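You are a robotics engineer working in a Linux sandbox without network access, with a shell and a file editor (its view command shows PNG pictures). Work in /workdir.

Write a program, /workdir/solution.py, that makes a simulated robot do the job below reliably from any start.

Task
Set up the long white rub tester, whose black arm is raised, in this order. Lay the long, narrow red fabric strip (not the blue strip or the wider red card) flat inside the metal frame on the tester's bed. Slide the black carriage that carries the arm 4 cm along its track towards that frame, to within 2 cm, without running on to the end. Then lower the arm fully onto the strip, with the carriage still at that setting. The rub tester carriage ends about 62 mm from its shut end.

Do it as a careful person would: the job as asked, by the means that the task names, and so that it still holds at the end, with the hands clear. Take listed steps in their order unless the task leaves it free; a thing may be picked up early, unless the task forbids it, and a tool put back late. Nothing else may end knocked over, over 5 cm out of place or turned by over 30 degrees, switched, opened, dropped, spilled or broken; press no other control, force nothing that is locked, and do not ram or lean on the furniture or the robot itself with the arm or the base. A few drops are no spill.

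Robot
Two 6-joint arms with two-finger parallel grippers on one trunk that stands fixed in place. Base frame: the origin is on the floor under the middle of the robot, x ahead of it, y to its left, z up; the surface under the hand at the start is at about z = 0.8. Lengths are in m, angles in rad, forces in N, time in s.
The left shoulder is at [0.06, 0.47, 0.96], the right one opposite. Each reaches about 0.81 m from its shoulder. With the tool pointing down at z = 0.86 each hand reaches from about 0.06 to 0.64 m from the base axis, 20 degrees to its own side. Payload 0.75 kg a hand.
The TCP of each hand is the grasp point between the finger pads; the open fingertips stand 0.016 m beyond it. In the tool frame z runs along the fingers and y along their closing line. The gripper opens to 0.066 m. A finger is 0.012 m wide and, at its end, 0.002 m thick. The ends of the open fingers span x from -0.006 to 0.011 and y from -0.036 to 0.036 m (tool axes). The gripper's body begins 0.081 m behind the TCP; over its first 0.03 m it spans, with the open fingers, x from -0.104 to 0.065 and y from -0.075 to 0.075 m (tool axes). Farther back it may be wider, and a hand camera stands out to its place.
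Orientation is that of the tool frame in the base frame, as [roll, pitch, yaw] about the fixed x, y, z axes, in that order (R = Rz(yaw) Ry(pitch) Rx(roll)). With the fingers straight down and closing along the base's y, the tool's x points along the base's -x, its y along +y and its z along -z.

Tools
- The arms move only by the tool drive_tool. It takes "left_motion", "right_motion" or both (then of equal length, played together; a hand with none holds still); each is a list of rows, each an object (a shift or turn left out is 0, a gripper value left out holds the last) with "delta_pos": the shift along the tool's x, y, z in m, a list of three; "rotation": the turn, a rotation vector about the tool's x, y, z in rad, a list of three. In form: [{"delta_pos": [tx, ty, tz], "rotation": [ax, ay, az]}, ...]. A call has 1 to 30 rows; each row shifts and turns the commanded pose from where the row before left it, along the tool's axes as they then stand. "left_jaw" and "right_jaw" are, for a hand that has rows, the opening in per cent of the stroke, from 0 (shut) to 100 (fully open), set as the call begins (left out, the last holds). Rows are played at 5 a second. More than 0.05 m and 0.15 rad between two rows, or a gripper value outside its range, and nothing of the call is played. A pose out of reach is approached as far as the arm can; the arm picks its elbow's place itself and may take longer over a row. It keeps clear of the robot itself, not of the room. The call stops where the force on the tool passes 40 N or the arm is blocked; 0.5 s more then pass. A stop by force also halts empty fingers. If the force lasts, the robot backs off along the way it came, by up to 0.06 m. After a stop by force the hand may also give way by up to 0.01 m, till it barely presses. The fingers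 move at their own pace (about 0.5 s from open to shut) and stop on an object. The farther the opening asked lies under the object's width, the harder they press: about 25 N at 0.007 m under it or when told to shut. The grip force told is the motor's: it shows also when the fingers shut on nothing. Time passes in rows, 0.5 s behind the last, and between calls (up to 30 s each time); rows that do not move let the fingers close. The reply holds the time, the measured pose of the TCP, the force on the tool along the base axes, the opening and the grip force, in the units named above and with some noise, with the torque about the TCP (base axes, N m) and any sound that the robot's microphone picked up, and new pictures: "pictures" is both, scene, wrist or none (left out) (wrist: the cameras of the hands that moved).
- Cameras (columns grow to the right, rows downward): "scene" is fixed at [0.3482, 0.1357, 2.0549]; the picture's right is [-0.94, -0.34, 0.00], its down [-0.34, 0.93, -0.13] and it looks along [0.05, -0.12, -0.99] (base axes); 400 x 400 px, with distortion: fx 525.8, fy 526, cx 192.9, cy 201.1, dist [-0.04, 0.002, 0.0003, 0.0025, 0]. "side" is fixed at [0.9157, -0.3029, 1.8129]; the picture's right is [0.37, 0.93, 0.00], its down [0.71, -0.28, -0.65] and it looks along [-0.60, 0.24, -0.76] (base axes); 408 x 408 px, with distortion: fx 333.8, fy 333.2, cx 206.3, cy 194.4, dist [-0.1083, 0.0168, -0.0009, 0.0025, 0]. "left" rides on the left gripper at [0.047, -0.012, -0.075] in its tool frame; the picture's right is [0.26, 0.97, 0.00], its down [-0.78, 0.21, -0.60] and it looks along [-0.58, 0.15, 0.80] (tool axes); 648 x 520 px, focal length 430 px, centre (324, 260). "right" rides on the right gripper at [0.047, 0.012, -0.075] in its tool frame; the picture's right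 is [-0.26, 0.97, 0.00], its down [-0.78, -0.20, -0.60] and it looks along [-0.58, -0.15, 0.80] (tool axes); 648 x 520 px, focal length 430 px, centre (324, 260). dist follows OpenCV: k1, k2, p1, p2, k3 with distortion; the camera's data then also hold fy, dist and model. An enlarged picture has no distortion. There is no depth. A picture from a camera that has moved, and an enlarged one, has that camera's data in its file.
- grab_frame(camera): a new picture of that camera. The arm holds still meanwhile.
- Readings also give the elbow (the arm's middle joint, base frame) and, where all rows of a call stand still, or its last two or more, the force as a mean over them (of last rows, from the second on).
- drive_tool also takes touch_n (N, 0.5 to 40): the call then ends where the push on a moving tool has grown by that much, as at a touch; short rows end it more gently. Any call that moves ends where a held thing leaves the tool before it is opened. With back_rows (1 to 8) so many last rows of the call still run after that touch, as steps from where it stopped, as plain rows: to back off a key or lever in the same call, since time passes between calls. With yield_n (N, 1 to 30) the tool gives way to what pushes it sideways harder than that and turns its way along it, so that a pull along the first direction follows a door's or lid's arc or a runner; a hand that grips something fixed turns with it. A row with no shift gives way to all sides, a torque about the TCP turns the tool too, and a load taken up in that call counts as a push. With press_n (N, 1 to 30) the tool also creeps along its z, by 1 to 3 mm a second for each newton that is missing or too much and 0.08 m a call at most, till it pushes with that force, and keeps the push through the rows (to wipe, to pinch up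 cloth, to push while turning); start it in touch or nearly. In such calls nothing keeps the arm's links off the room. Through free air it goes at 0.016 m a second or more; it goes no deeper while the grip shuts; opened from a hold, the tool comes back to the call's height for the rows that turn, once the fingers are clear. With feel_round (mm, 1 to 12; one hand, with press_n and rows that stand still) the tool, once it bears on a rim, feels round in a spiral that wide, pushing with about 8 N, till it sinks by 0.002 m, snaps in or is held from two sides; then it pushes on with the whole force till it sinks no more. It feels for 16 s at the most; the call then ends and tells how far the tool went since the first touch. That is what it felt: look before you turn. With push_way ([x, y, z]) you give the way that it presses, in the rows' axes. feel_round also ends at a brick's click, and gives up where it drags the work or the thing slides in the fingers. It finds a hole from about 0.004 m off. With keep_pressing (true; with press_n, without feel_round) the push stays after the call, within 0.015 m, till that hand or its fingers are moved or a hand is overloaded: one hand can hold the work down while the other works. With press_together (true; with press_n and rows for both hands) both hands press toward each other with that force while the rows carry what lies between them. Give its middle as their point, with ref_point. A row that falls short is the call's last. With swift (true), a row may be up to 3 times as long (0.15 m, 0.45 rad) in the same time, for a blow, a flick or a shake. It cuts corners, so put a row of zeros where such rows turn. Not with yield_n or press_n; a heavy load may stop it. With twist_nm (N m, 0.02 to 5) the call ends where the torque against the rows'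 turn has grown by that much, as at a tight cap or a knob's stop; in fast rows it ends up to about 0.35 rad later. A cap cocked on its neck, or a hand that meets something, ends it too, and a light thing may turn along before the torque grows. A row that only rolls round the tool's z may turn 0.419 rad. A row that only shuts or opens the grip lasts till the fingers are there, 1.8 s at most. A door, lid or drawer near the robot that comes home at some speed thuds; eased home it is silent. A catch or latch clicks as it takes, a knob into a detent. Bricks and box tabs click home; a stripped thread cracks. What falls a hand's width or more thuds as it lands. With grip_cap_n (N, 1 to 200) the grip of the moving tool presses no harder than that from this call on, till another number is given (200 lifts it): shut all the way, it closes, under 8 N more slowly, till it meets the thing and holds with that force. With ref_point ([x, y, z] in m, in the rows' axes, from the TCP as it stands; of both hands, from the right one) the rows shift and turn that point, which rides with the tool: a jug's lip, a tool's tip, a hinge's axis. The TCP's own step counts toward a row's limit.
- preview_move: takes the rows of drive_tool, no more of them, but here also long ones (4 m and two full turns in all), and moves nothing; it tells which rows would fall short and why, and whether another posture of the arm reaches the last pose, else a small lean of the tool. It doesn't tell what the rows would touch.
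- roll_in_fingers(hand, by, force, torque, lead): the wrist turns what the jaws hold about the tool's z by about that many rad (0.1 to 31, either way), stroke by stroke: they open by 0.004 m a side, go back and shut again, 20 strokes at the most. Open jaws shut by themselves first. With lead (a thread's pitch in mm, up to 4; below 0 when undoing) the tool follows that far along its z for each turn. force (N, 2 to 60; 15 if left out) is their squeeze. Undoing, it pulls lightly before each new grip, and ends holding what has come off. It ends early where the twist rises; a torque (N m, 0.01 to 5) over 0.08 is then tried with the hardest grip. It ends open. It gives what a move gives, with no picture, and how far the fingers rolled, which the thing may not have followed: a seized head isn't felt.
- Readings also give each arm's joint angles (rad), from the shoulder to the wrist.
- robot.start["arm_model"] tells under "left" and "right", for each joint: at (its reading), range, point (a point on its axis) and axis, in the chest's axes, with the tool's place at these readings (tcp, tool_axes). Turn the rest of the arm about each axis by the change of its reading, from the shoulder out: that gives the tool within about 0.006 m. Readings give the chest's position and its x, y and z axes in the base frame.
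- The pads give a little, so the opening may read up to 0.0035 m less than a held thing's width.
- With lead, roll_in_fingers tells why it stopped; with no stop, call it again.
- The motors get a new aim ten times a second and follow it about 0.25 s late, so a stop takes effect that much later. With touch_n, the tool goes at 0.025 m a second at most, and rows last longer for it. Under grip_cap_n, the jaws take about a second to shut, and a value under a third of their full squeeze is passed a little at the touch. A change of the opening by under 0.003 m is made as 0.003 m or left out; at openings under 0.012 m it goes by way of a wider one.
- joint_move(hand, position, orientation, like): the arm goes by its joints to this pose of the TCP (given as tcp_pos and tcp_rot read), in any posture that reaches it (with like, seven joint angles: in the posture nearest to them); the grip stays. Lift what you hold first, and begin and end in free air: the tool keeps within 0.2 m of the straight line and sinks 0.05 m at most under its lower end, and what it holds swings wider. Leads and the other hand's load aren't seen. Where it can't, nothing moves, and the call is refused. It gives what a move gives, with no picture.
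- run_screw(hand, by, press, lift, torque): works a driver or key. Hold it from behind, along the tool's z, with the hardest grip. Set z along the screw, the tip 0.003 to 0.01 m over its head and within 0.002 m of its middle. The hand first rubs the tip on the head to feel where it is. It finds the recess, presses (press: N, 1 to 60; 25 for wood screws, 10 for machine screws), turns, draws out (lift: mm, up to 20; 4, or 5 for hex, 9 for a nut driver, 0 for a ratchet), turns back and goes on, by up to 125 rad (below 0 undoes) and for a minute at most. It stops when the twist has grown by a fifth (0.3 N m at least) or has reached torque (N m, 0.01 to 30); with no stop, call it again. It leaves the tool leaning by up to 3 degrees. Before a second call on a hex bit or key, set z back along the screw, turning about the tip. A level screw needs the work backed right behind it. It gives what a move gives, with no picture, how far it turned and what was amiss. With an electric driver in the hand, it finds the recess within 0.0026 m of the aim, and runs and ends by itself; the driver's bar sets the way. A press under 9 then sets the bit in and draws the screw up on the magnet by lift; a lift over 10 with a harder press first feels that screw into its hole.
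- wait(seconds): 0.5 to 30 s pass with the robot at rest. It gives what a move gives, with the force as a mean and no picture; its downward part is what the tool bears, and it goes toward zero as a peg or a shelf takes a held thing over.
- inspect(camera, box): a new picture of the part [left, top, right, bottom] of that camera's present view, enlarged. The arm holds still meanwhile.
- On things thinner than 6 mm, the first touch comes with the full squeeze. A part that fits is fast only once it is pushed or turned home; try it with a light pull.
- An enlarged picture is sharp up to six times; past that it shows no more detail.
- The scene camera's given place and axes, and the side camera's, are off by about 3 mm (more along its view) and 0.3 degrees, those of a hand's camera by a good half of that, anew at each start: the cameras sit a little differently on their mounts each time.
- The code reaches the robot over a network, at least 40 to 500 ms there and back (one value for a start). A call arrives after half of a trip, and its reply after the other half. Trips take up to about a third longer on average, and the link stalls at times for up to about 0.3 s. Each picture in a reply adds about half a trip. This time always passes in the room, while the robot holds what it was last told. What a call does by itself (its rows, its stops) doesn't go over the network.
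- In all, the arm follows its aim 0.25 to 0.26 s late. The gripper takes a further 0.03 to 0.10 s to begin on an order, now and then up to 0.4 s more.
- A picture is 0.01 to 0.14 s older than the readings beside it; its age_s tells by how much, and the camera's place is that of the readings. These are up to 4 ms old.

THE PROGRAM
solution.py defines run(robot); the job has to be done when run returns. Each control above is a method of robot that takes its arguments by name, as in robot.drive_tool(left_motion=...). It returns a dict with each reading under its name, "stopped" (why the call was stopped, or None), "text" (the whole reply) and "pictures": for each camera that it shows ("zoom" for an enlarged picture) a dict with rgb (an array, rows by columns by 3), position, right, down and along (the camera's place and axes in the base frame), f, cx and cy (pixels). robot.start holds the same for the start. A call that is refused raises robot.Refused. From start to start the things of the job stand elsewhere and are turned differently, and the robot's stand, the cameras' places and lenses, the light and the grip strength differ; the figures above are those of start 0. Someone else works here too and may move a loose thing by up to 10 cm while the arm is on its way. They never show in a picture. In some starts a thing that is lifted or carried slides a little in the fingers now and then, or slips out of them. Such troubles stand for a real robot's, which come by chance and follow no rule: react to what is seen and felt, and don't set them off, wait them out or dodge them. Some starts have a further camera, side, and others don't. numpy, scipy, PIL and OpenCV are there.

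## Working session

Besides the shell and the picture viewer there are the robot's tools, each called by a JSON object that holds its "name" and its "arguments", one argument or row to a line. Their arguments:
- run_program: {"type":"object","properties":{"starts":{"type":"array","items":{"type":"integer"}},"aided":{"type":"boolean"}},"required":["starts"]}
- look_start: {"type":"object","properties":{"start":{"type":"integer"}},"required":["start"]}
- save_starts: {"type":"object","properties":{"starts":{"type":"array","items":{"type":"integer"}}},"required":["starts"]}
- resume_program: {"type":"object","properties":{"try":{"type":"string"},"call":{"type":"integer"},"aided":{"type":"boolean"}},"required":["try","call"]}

Start 0 reads:
t: 0.0
left_tcp_pos: [0.3005, 0.4699, 1.1582]
left_tcp_rot: [3.14, -0.007, -3.14]
left_wrist_force: [0.0, 0.4, -0.3]
left_ft_torque: [0.0, -0.01, -0.02]
left_gripper_width: 0.066
left_finger_force: 0.0
left_joint angles: [0.002, -0.335, 0.0, 1.585, -0.002, 1.901, 0.002]
left_elbow: [0.0171, 0.4699, 1.263]
right_tcp_pos: [0.3002, -0.4699, 1.1584]
right_tcp_rot: [-3.141, -0.005, -3.14]
right_wrist_force: [-0.1, 0.1, -0.7]
right_ft_torque: [-0.04, 0.0, 0.02]
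right_gripper_width: 0.066
right_finger_force: 0.0
right_joint angles: [0.0, -0.337, 0.0, 1.585, 0.0, 1.901, -0.003]
right_elbow: [0.017, -0.47, 1.2631]
chest position: [-0.0001, -0.0001, 0.96]
chest axes: [[1.0, 0.0, 0.0], [0.0, 1.0, 0.0], [0.0, 0.0, 1.0]]
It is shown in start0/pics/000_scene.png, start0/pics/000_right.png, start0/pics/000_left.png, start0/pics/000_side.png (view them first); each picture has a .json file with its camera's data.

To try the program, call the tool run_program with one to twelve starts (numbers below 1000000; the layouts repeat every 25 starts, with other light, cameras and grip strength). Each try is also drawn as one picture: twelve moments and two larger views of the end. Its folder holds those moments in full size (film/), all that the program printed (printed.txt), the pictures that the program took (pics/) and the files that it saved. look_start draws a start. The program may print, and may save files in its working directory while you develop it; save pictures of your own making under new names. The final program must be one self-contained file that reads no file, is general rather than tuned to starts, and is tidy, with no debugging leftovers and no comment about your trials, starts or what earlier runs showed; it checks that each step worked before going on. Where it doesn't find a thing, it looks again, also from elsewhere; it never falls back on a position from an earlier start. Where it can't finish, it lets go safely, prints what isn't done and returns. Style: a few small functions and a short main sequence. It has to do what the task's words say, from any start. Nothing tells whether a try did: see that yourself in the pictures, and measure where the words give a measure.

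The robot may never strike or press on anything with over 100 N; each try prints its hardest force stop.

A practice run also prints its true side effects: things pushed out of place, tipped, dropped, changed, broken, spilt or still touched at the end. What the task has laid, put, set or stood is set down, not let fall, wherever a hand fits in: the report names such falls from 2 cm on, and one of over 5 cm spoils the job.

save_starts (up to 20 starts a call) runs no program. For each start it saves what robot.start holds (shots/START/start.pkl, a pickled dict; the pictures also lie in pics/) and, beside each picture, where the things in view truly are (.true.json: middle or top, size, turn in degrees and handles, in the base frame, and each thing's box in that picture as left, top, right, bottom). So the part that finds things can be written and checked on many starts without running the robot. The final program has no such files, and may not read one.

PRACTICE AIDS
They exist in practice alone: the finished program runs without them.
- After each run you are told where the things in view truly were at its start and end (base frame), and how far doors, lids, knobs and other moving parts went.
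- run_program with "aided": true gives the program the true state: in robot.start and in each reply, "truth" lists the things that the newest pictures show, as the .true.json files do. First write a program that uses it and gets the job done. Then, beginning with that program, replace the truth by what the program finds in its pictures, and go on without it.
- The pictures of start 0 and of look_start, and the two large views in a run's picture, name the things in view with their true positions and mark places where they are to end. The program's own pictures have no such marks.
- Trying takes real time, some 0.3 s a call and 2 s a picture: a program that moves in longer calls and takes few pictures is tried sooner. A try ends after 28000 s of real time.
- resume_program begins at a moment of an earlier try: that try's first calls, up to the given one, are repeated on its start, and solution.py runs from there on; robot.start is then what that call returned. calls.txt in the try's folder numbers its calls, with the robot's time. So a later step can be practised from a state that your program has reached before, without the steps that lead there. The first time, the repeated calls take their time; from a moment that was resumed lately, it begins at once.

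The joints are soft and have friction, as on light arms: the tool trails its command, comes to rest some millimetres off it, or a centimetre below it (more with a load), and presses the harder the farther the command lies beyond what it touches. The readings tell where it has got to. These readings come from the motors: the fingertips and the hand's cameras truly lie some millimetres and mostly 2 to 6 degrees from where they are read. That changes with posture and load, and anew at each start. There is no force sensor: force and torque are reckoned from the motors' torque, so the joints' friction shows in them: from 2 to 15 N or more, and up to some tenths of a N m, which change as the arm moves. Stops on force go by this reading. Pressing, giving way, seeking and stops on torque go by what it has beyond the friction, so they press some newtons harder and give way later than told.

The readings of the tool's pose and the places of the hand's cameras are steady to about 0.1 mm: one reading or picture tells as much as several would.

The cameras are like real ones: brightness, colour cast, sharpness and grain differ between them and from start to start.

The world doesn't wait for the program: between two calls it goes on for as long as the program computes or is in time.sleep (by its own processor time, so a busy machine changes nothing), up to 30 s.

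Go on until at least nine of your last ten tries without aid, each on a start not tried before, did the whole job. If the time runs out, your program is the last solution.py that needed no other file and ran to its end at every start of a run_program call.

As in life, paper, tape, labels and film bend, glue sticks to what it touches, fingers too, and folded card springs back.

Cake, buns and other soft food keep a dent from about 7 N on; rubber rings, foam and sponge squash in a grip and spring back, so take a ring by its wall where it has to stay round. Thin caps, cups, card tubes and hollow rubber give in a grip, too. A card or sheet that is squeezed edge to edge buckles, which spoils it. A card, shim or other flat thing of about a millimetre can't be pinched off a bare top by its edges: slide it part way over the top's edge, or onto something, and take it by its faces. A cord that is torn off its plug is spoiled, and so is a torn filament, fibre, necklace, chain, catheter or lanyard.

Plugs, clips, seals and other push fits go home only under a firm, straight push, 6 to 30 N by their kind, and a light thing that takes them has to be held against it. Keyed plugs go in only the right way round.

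```bash
cd /workdir; ls -laR . | head -50; cat start0/pics/*.json; nproc; free -g; python3 -V; python3 -c "import cv2, scipy, numpy; print(cv2.__version__, scipy.__version__, numpy.__version__)"
```

```text
.:
total 16
drwxr-xr-x  4 agent agent 4096 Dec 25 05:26 .
drwxr-xr-x 22 root  root  4096 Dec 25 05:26 ..
drwxr-xr-x  2 agent agent 4096 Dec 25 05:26 pics
drwxr-xr-x  3 agent agent 4096 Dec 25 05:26 start0

./pics:
total 8
drwxr-xr-x 2 agent agent 4096 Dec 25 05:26 .
drwxr-xr-x 4 agent agent 4096 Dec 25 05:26 ..

./start0:
total 12
drwxr-xr-x 3 agent agent 4096 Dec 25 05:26 .
drwxr-xr-x 4 agent agent 4096 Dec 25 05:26 ..
drwxr-xr-x 2 agent agent 4096 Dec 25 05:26 pics

./start0/pics:
total 1404
drwxr-xr-x 2 agent agent   4096 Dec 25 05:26 .
drwxr-xr-x 3 agent agent   4096 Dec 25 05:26 ..
-rw-r--r-- 1 agent agent    197 Jan  1  1970 000_left.json
-rw-r--r-- 1 agent agent 447680 Jan  1  1970 000_left.png
-rw-r--r-- 1 agent agent    199 Jan  1  1970 000_right.json
-rw-r--r-- 1 agent agent 452469 Jan  1  1970 000_right.png
-rw-r--r-- 1 agent agent    273 Jan  1  1970 000_scene.json
-rw-r--r-- 1 agent agent 238672 Jan  1  1970 000_scene.png
-rw-r--r-- 1 agent agent    275 Jan  1  1970 000_side.json
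-rw-r--r-- 1 agent agent 262264 Jan  1  1970 000_side.png
{"position": [0.2537, 0.4575, 1.2339], "right": [-0.2564, 0.9665, 0.0037], "down": [0.7796, 0.2047, 0.5918], "along": [0.5713, 0.1546, -0.806], "f": 430.1, "cx": 324.0, "cy": 260.0, "age_s": 0.036}{"position": [0.2535, -0.458, 1.2342], "right": [0.2544, 0.9671, -0.0012], "down": [0.7791, -0.2042, 0.5927], "along": [0.573, -0.1516, -0.8054], "f": 430.1, "cx": 324.0, "cy": 260.0, "age_s": 0.027}{"position": [0.3482, 0.1357, 2.0549], "right": [-0.9387, -0.3447, 0.0], "down": [-0.3417, 0.9305, -0.1321], "along": [0.0455, -0.124, -0.9912], "f": 525.8, "cx": 192.9, "cy": 201.1, "fy": 526.0, "dist": [-0.04, 0.002, 0.0003, 0.0025, 0], "model": "radial", "age_s": 0.028}{"position": [0.9157, -0.3029, 1.8129], "right": [0.3698, 0.9291, 0.0], "down": [0.707, -0.2814, -0.6488], "along": [-0.6029, 0.2399, -0.7609], "f": 333.8, "cx": 206.3, "cy": 194.4, "fy": 333.2, "dist": [-0.1083, 0.0168, -0.0009, 0.0025, 0], "model": "radial", "age_s": 0.05}2
               total        used        free      shared  buff/cache   available
Mem:               3           0           3           0           0           3
Swap:              0           0           0
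Python 3.13.15
4.12.0 1.16.1 2.3.5
```

View /workdir/start0/pics/000_scene.png

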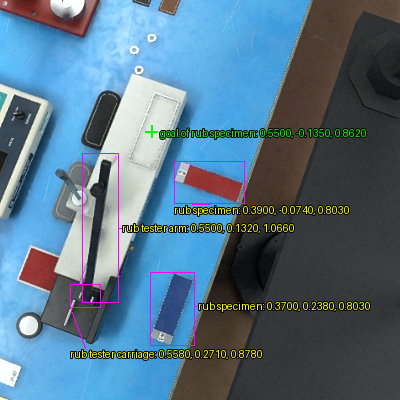

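View /workdir/start0/pics/000_side.png

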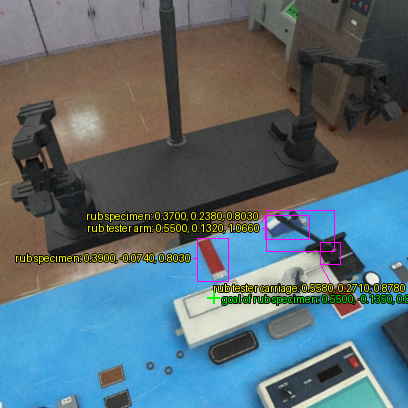

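View /workdir/start0/pics/000_left.png

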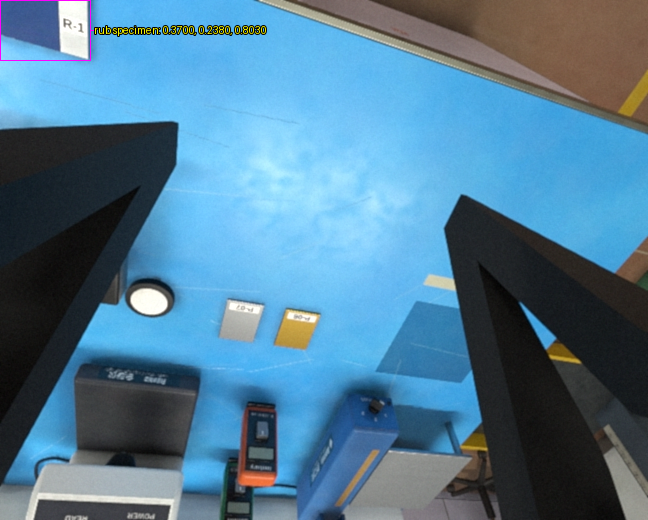

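View /workdir/start0/pics/000_right.png

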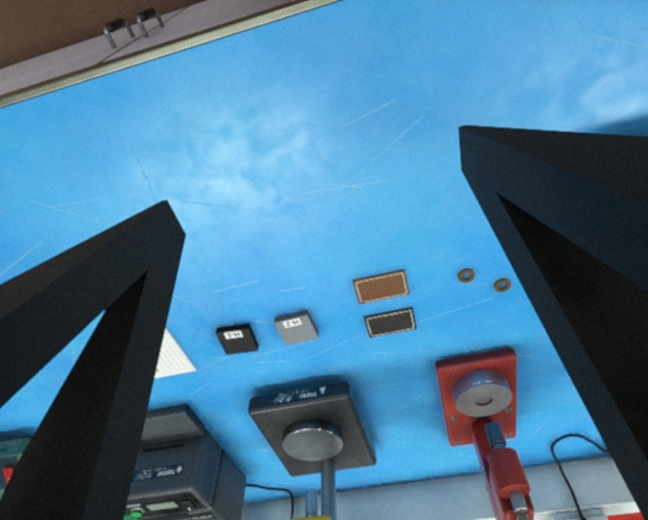

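{"name": "save_starts", "arguments": {
  "starts": [0,1,2,3,4,5,6,7,8,9,10,11,12,13,14,15,16,17,18,19]
}}

```text
shots/0: start.pkl, pics/000_scene.true.json, pics/000_right.true.json, pics/000_left.true.json, pics/000_side.true.json
shots/1: start.pkl, pics/000_scene.true.json, pics/000_right.true.json, pics/000_left.true.json, pics/000_side.true.json
shots/2: start.pkl, pics/000_scene.true.json, pics/000_right.true.json, pics/000_left.true.json, pics/000_side.true.json
shots/3: start.pkl, pics/000_scene.true.json, pics/000_right.true.json, pics/000_left.true.json, pics/000_side.true.json
shots/4: start.pkl, pics/000_scene.true.json, pics/000_right.true.json, pics/000_left.true.json, pics/000_side.true.json
shots/5: start.pkl, pics/000_scene.true.json, pics/000_right.true.json, pics/000_left.true.json, pics/000_side.true.json
shots/6: start.pkl, pics/000_scene.true.json, pics/000_right.true.json, pics/000_left.true.json, pics/000_side.true.json
shots/7: start.pkl, pics/000_scene.true.json, pics/000_right.true.json, pics/000_left.true.json, pics/000_side.true.json
shots/8: start.pkl, pics/000_scene.true.json, pics/000_right.true.json, pics/000_left.true.json, pics/000_side.true.json
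shots/9: start.pkl, pics/000_scene.true.json, pics/000_right.true.json, pics/000_left.true.json, pics/000_side.true.json
shots/10: start.pkl, pics/000_scene.true.json, pics/000_right.true.json, pics/000_left.true.json, pics/000_side.true.json
shots/11: start.pkl, pics/000_scene.true.json, pics/000_right.true.json, pics/000_left.true.json, pics/000_side.true.json
shots/12: start.pkl, pics/000_scene.true.json, pics/000_right.true.json, pics/000_left.true.json, pics/000_side.true.json
shots/13: start.pkl, pics/000_scene.true.json, pics/000_right.true.json, pics/000_left.true.json, pics/000_side.true.json
shots/14: start.pkl, pics/000_scene.true.json, pics/000_right.true.json, pics/000_left.true.json, pics/000_side.true.json
shots/15: start.pkl, pics/000_scene.true.json, pics/000_right.true.json, pics/000_left.true.json, pics/000_side.true.json
shots/16: start.pkl, pics/000_scene.true.json, pics/000_right.true.json, pics/000_left.true.json, pics/000_side.true.json
shots/17: start.pkl, pics/000_scene.true.json, pics/000_right.true.json, pics/000_left.true.json, pics/000_side.true.json
shots/18: start.pkl, pics/000_scene.true.json, pics/000_right.true.json, pics/000_left.true.json, pics/000_side.true.json
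shots/19: start.pkl, pics/000_scene.true.json, pics/000_right.true.json, pics/000_left.true.json, pics/000_side.true.json
```

{"name": "look_start", "arguments": {
  "start": 1
}}

```text
t: 0.0
left_tcp_pos: [0.3003, 0.4701, 1.158]
left_tcp_rot: [-3.14, -0.007, 3.14]
left_wrist_force: [0.4, 0.3, 0.5]
left_ft_torque: [0.0, -0.04, 0.02]
left_gripper_width: 0.066
left_finger_force: 0.0
left_joint angles: [-0.002, -0.337, 0.0, 1.585, 0.002, 1.901, -0.005]
left_elbow: [0.0168, 0.4699, 1.263]
right_tcp_pos: [0.3004, -0.4701, 1.1584]
right_tcp_rot: [3.14, -0.007, 3.138]
right_wrist_force: [0.2, 0.5, 0.5]
right_ft_torque: [0.01, -0.1, 0.01]
right_gripper_width: 0.066
right_finger_force: 0.0
right_joint angles: [-0.002, -0.337, 0.0, 1.583, 0.002, 1.901, 0.002]
right_elbow: [0.017, -0.47, 1.2629]
chest position: [-0.0, -0.0, 0.9598]
chest axes: [[1.0, 0.0, 0.0], [0.0, 1.0, 0.0], [0.0, 0.0, 1.0]]
pictures: runs/002_start1/pics/000_scene.png, runs/002_start1/pics/000_right.png, runs/002_start1/pics/000_left.png, runs/002_start1/pics/000_side.png
```

{"name": "save_starts", "arguments": {
  "starts": [20,21,22,23,24,25,26,27,28,29,30,31,32,33,34,35,36,37,38,39]
}}

```text
shots/20: start.pkl, pics/000_scene.true.json, pics/000_right.true.json, pics/000_left.true.json, pics/000_side.true.json
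shots/21: start.pkl, pics/000_scene.true.json, pics/000_right.true.json, pics/000_left.true.json, pics/000_side.true.json
shots/22: start.pkl, pics/000_scene.true.json, pics/000_right.true.json, pics/000_left.true.json, pics/000_side.true.json
shots/23: start.pkl, pics/000_scene.true.json, pics/000_right.true.json, pics/000_left.true.json, pics/000_side.true.json
shots/24: start.pkl, pics/000_scene.true.json, pics/000_right.true.json, pics/000_left.true.json, pics/000_side.true.json
shots/25: start.pkl, pics/000_scene.true.json, pics/000_right.true.json, pics/000_left.true.json, pics/000_side.true.json
shots/26: start.pkl, pics/000_scene.true.json, pics/000_right.true.json, pics/000_left.true.json, pics/000_side.true.json
shots/27: start.pkl, pics/000_scene.true.json, pics/000_right.true.json, pics/000_left.true.json, pics/000_side.true.json
shots/28: start.pkl, pics/000_scene.true.json, pics/000_right.true.json, pics/000_left.true.json, pics/000_side.true.json
shots/29: start.pkl, pics/000_scene.true.json, pics/000_right.true.json, pics/000_left.true.json, pics/000_side.true.json
shots/30: start.pkl, pics/000_scene.true.json, pics/000_right.true.json, pics/000_left.true.json, pics/000_side.true.json
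shots/31: start.pkl, pics/000_scene.true.json, pics/000_right.true.json, pics/000_left.true.json, pics/000_side.true.json
shots/32: start.pkl, pics/000_scene.true.json, pics/000_right.true.json, pics/000_left.true.json, pics/000_side.true.json
shots/33: start.pkl, pics/000_scene.true.json, pics/000_right.true.json, pics/000_left.true.json, pics/000_side.true.json
shots/34: start.pkl, pics/000_scene.true.json, pics/000_right.true.json, pics/000_left.true.json, pics/000_side.true.json
shots/35: start.pkl, pics/000_scene.true.json, pics/000_right.true.json, pics/000_left.true.json, pics/000_side.true.json
shots/36: start.pkl, pics/000_scene.true.json, pics/000_right.true.json, pics/000_left.true.json, pics/000_side.true.json
shots/37: start.pkl, pics/000_scene.true.json, pics/000_right.true.json, pics/000_left.true.json, pics/000_side.true.json
shots/38: start.pkl, pics/000_scene.true.json, pics/000_right.true.json, pics/000_left.true.json, pics/000_side.true.json
shots/39: start.pkl, pics/000_scene.true.json, pics/000_right.true.json, pics/000_left.true.json, pics/000_side.true.json
```

```bash
cd /workdir; ls shots/0 shots/0/pics; cat shots/0/pics/000_scene.true.json; echo; cat shots/0/pics/000_side.true.json; echo; python3 -c "
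import pickle
s=pickle.load(open('shots/0/start.pkl','rb'))
for k,v in s.items():
    if k=='pictures':
        for c,p in v.items(): print(c,{a:(b if a!='rgb' else b.shape) for a,b in p.items()})
    else: print(k,repr(v))
"
```

```text
shots/0:
pics
start.pkl

shots/0/pics:
000_left.json
000_left.png
000_left.true.json
000_right.json
000_right.png
000_right.true.json
000_scene.json
000_scene.png
000_scene.true.json
000_side.json
000_side.png
000_side.true.json
{"time_s": 0.0, "things": [{"name": "rub specimen", "centre": [0.39, -0.074, 0.803], "size": [0.16, 0.05, 0.006], "yaw": 0.0, "tilt": 0, "foot_top_z": [0.8, 0.806], "box": [174, 161, 244, 203]}, {"name": "rub tester bed", "top": [0.55, -0.135, 0.862], "size": [0.166, 0.056], "yaw": -90.0}, {"name": "rub tester carriage", "centre": [0.558, 0.271, 0.878], "moves": "slides", "axis": [0.0, -1.0, 0.0], "now": 0.0216, "shut_open": [0.0, 0.102], "box": [70, 284, 100, 307]}, {"name": "rub tester arm", "centre": [0.55, 0.132, 1.066], "handles": [[0.55, 0.066, 1.18]], "moves": "turns", "axis": [-1.0, 0.0, 0.0], "pivot": [0.55, 0.271, 0.904], "now": 49.2, "shut_open": [-1.0, 50.0], "box": [82, 153, 118, 302]}, {"name": "rub specimen", "centre": [0.37, 0.238, 0.803], "size": [0.16, 0.05, 0.006], "yaw": 90.0, "tilt": 0, "foot_top_z": [0.8, 0.806], "box": [150, 272, 194, 345]}]}
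{"time_s": 0.0, "things": [{"name": "rub specimen", "centre": [0.39, -0.074, 0.803], "size": [0.16, 0.05, 0.006], "yaw": 0.0, "tilt": 0, "foot_top_z": [0.8, 0.806], "box": [197, 238, 228, 281]}, {"name": "rub tester bed", "top": [0.55, -0.135, 0.862], "size": [0.166, 0.056], "yaw": -90.0}, {"name": "rub tester carriage", "centre": [0.558, 0.271, 0.878], "moves": "slides", "axis": [0.0, -1.0, 0.0], "now": 0.0216, "shut_open": [0.0, 0.102], "box": [320, 242, 340, 264]}, {"name": "rub tester arm", "centre": [0.55, 0.132, 1.066], "handles": [[0.55, 0.066, 1.18]], "moves": "turns", "axis": [-1.0, 0.0, 0.0], "pivot": [0.55, 0.271, 0.904], "now": 49.2, "shut_open": [-1.0, 50.0], "box": [266, 210, 334, 251]}, {"name": "rub specimen", "centre": [0.37, 0.238, 0.803], "size": [0.16, 0.05, 0.006], "yaw": 90.0, "tilt": 0, "foot_top_z": [0.8, 0.806], "box": [265, 215, 309, 239]}]}
stopped None
text 't: 0.0\nleft_tcp_pos: [0.3005, 0.4699, 1.1582]\nleft_tcp_rot: [3.14, -0.007, -3.14]\nleft_wrist_force: [0.0, 0.4, -0.3]\nleft_ft_torque: [0.0, -0.01, -0.02]\nleft_gripper_width: 0.066\nleft_finger_force: 0.0\nleft_joint angles: [0.002, -0.335, 0.0, 1.585, -0.002, 1.901, 0.002]\nleft_elbow: [0.0171, 0.4699, 1.263]\nright_tcp_pos: [0.3002, -0.4699, 1.1584]\nright_tcp_rot: [-3.141, -0.005, -3.14]\nright_wrist_force: [-0.1, 0.1, -0.7]\nright_ft_torque: [-0.04, 0.0, 0.02]\nright_gripper_width: 0.066\nright_finger_force: 0.0\nright_joint angles: [0.0, -0.337, 0.0, 1.585, 0.0, 1.901, -0.003]\nright_elbow: [0.017, -0.47, 1.2631]\nchest position: [-0.0001, -0.0001, 0.96]\nchest axes: [[1.0, 0.0, 0.0], [0.0, 1.0, 0.0], [0.0, 0.0, 1.0]]'
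t 0.0
left_tcp_pos [0.3005, 0.4699, 1.1582]
left_tcp_rot [3.14, -0.007, -3.14]
left_wrist_force [0.0, 0.4, -0.3]
left_ft_torque [0.0, -0.01, -0.02]
left_gripper_width 0.066
left_finger_force 0.0
left_joint angles [0.002, -0.335, 0.0, 1.585, -0.002, 1.901, 0.002]
left_elbow [0.0171, 0.4699, 1.263]
right_tcp_pos [0.3002, -0.4699, 1.1584]
right_tcp_rot [-3.141, -0.005, -3.14]
right_wrist_force [-0.1, 0.1, -0.7]
right_ft_torque [-0.04, 0.0, 0.02]
right_gripper_width 0.066
right_finger_force 0.0
right_joint angles [0.0, -0.337, 0.0, 1.585, 0.0, 1.901, -0.003]
right_elbow [0.017, -0.47, 1.2631]
chest position [-0.0001, -0.0001, 0.96]
chest axes [[1.0, 0.0, 0.0], [0.0, 1.0, 0.0], [0.0, 0.0, 1.0]]
scene {'position': array([0.3482, 0.1357, 2.0549]), 'right': array([-0.9387, -0.3447,  0.    ]), 'down': array([-0.3417,  0.9305, -0.1321]), 'along': array([ 0.0455, -0.124 , -0.9912]), 'f': 525.8, 'cx': 192.9, 'cy': 201.1, 'fy': 526.0, 'dist': array([-0.04  ,  0.002 ,  0.0003,  0.0025,  0.    ]), 'model': 'radial', 'age_s': 0.028, 'rgb': (400, 400, 3)}
right {'position': array([ 0.2535, -0.458 ,  1.2342]), 'right': array([ 0.2544,  0.9671, -0.0012]), 'down': array([ 0.7791, -0.2042,  0.5927]), 'along': array([ 0.573 , -0.1516, -0.8054]), 'f': 430.1, 'cx': 324.0, 'cy': 260.0, 'age_s': 0.027, 'rgb': (520, 648, 3)}
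left {'position': array([0.2537, 0.4575, 1.2339]), 'right': array([-0.2564,  0.9665,  0.0037]), 'down': array([0.7796, 0.2047, 0.5918]), 'along': array([ 0.5713,  0.1546, -0.806 ]), 'f': 430.1, 'cx': 324.0, 'cy': 260.0, 'age_s': 0.036, 'rgb': (520, 648, 3)}
side {'position': array([ 0.9157, -0.3029,  1.8129]), 'right': array([0.3698, 0.9291, 0.    ]), 'down': array([ 0.707 , -0.2814, -0.6488]), 'along': array([-0.6029,  0.2399, -0.7609]), 'f': 333.8, 'cx': 206.3, 'cy': 194.4, 'fy': 333.2, 'dist': array([-0.1083,  0.0168, -0.0009,  0.0025,  0.    ]), 'model': 'radial', 'age_s': 0.05, 'rgb': (408, 408, 3)}
arm_model {'left': {'at': [0.00157, -0.33563, 0.0, 1.58406, -0.00157, 1.90066, 0.0014], 'range': [[-3.05433, 3.05433], [-1.81514, 1.22173], [0.0, 0.0], [0.03491, 3.10669], [-3.05433, 3.05433], [-1.8326, 2.19911], [-3.05433, 3.05433]], 'point': [[0.06, 0.47, -0.0481], [0.06, 0.47, 0.0], [0.06, 0.47, 0.0], [0.0174, 0.4701, 0.3029], [0.2071, 0.4698, 0.3662], [0.302, 0.4696, 0.3979], [0.3012, 0.4698, 0.2932]], 'axis': [[0.0, 0.0, -1.0], [0.0016, 1.0, 0.0], [0.0, 0.0, 0.0], [0.0016, 1.0, 0.0], [-0.9485, 0.0016, -0.3167], [0.0012, 1.0, 0.0015], [0.0076, -0.0015, 1.0]], 'slides': [False, False, False, False, False, False, False], 'tcp': [0.3005, 0.4699, 0.1982], 'tool_axes': [[-1.0, -0.0011, 0.0068], [-0.0011, 1.0, 0.0015], [-0.0068, 0.0015, -1.0]]}, 'right': {'at': [0.00035, -0.33702, 0.0, 1.58441, -0.00035, 1.90031, -0.00279], 'range': [[-3.05433, 3.05433], [-1.81514, 1.22173], [0.0, 0.0], [0.03491, 3.10669], [-3.05433, 3.05433], [-1.8326, 2.19911], [-3.05433, 3.05433]], 'point': [[0.06, -0.47, -0.048], [0.06, -0.47, 0.0], [0.06, -0.47, 0.0], [0.017, -0.47, 0.3028], [0.2066, -0.47, 0.3664], [0.3014, -0.4699, 0.3982], [0.3008, -0.4699, 0.2934]], 'axis': [[0.0, 0.0, 1.0], [-0.0003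, 1.0, 0.0], [0.0, 0.0, 0.0], [-0.0003, 1.0, 0.0], [0.9482, 0.0003, 0.3178], [-0.0002, 1.0, -0.0003], [-0.006, -0.0003, -1.0]], 'slides': [False, False, False, False, False, False, False], 'tcp': [0.3003, -0.47, 0.1984], 'tool_axes': [[-1.0, -0.0023, 0.0052], [-0.0023, 1.0, -0.0003], [-0.0052, -0.0003, -1.0]]}}
```

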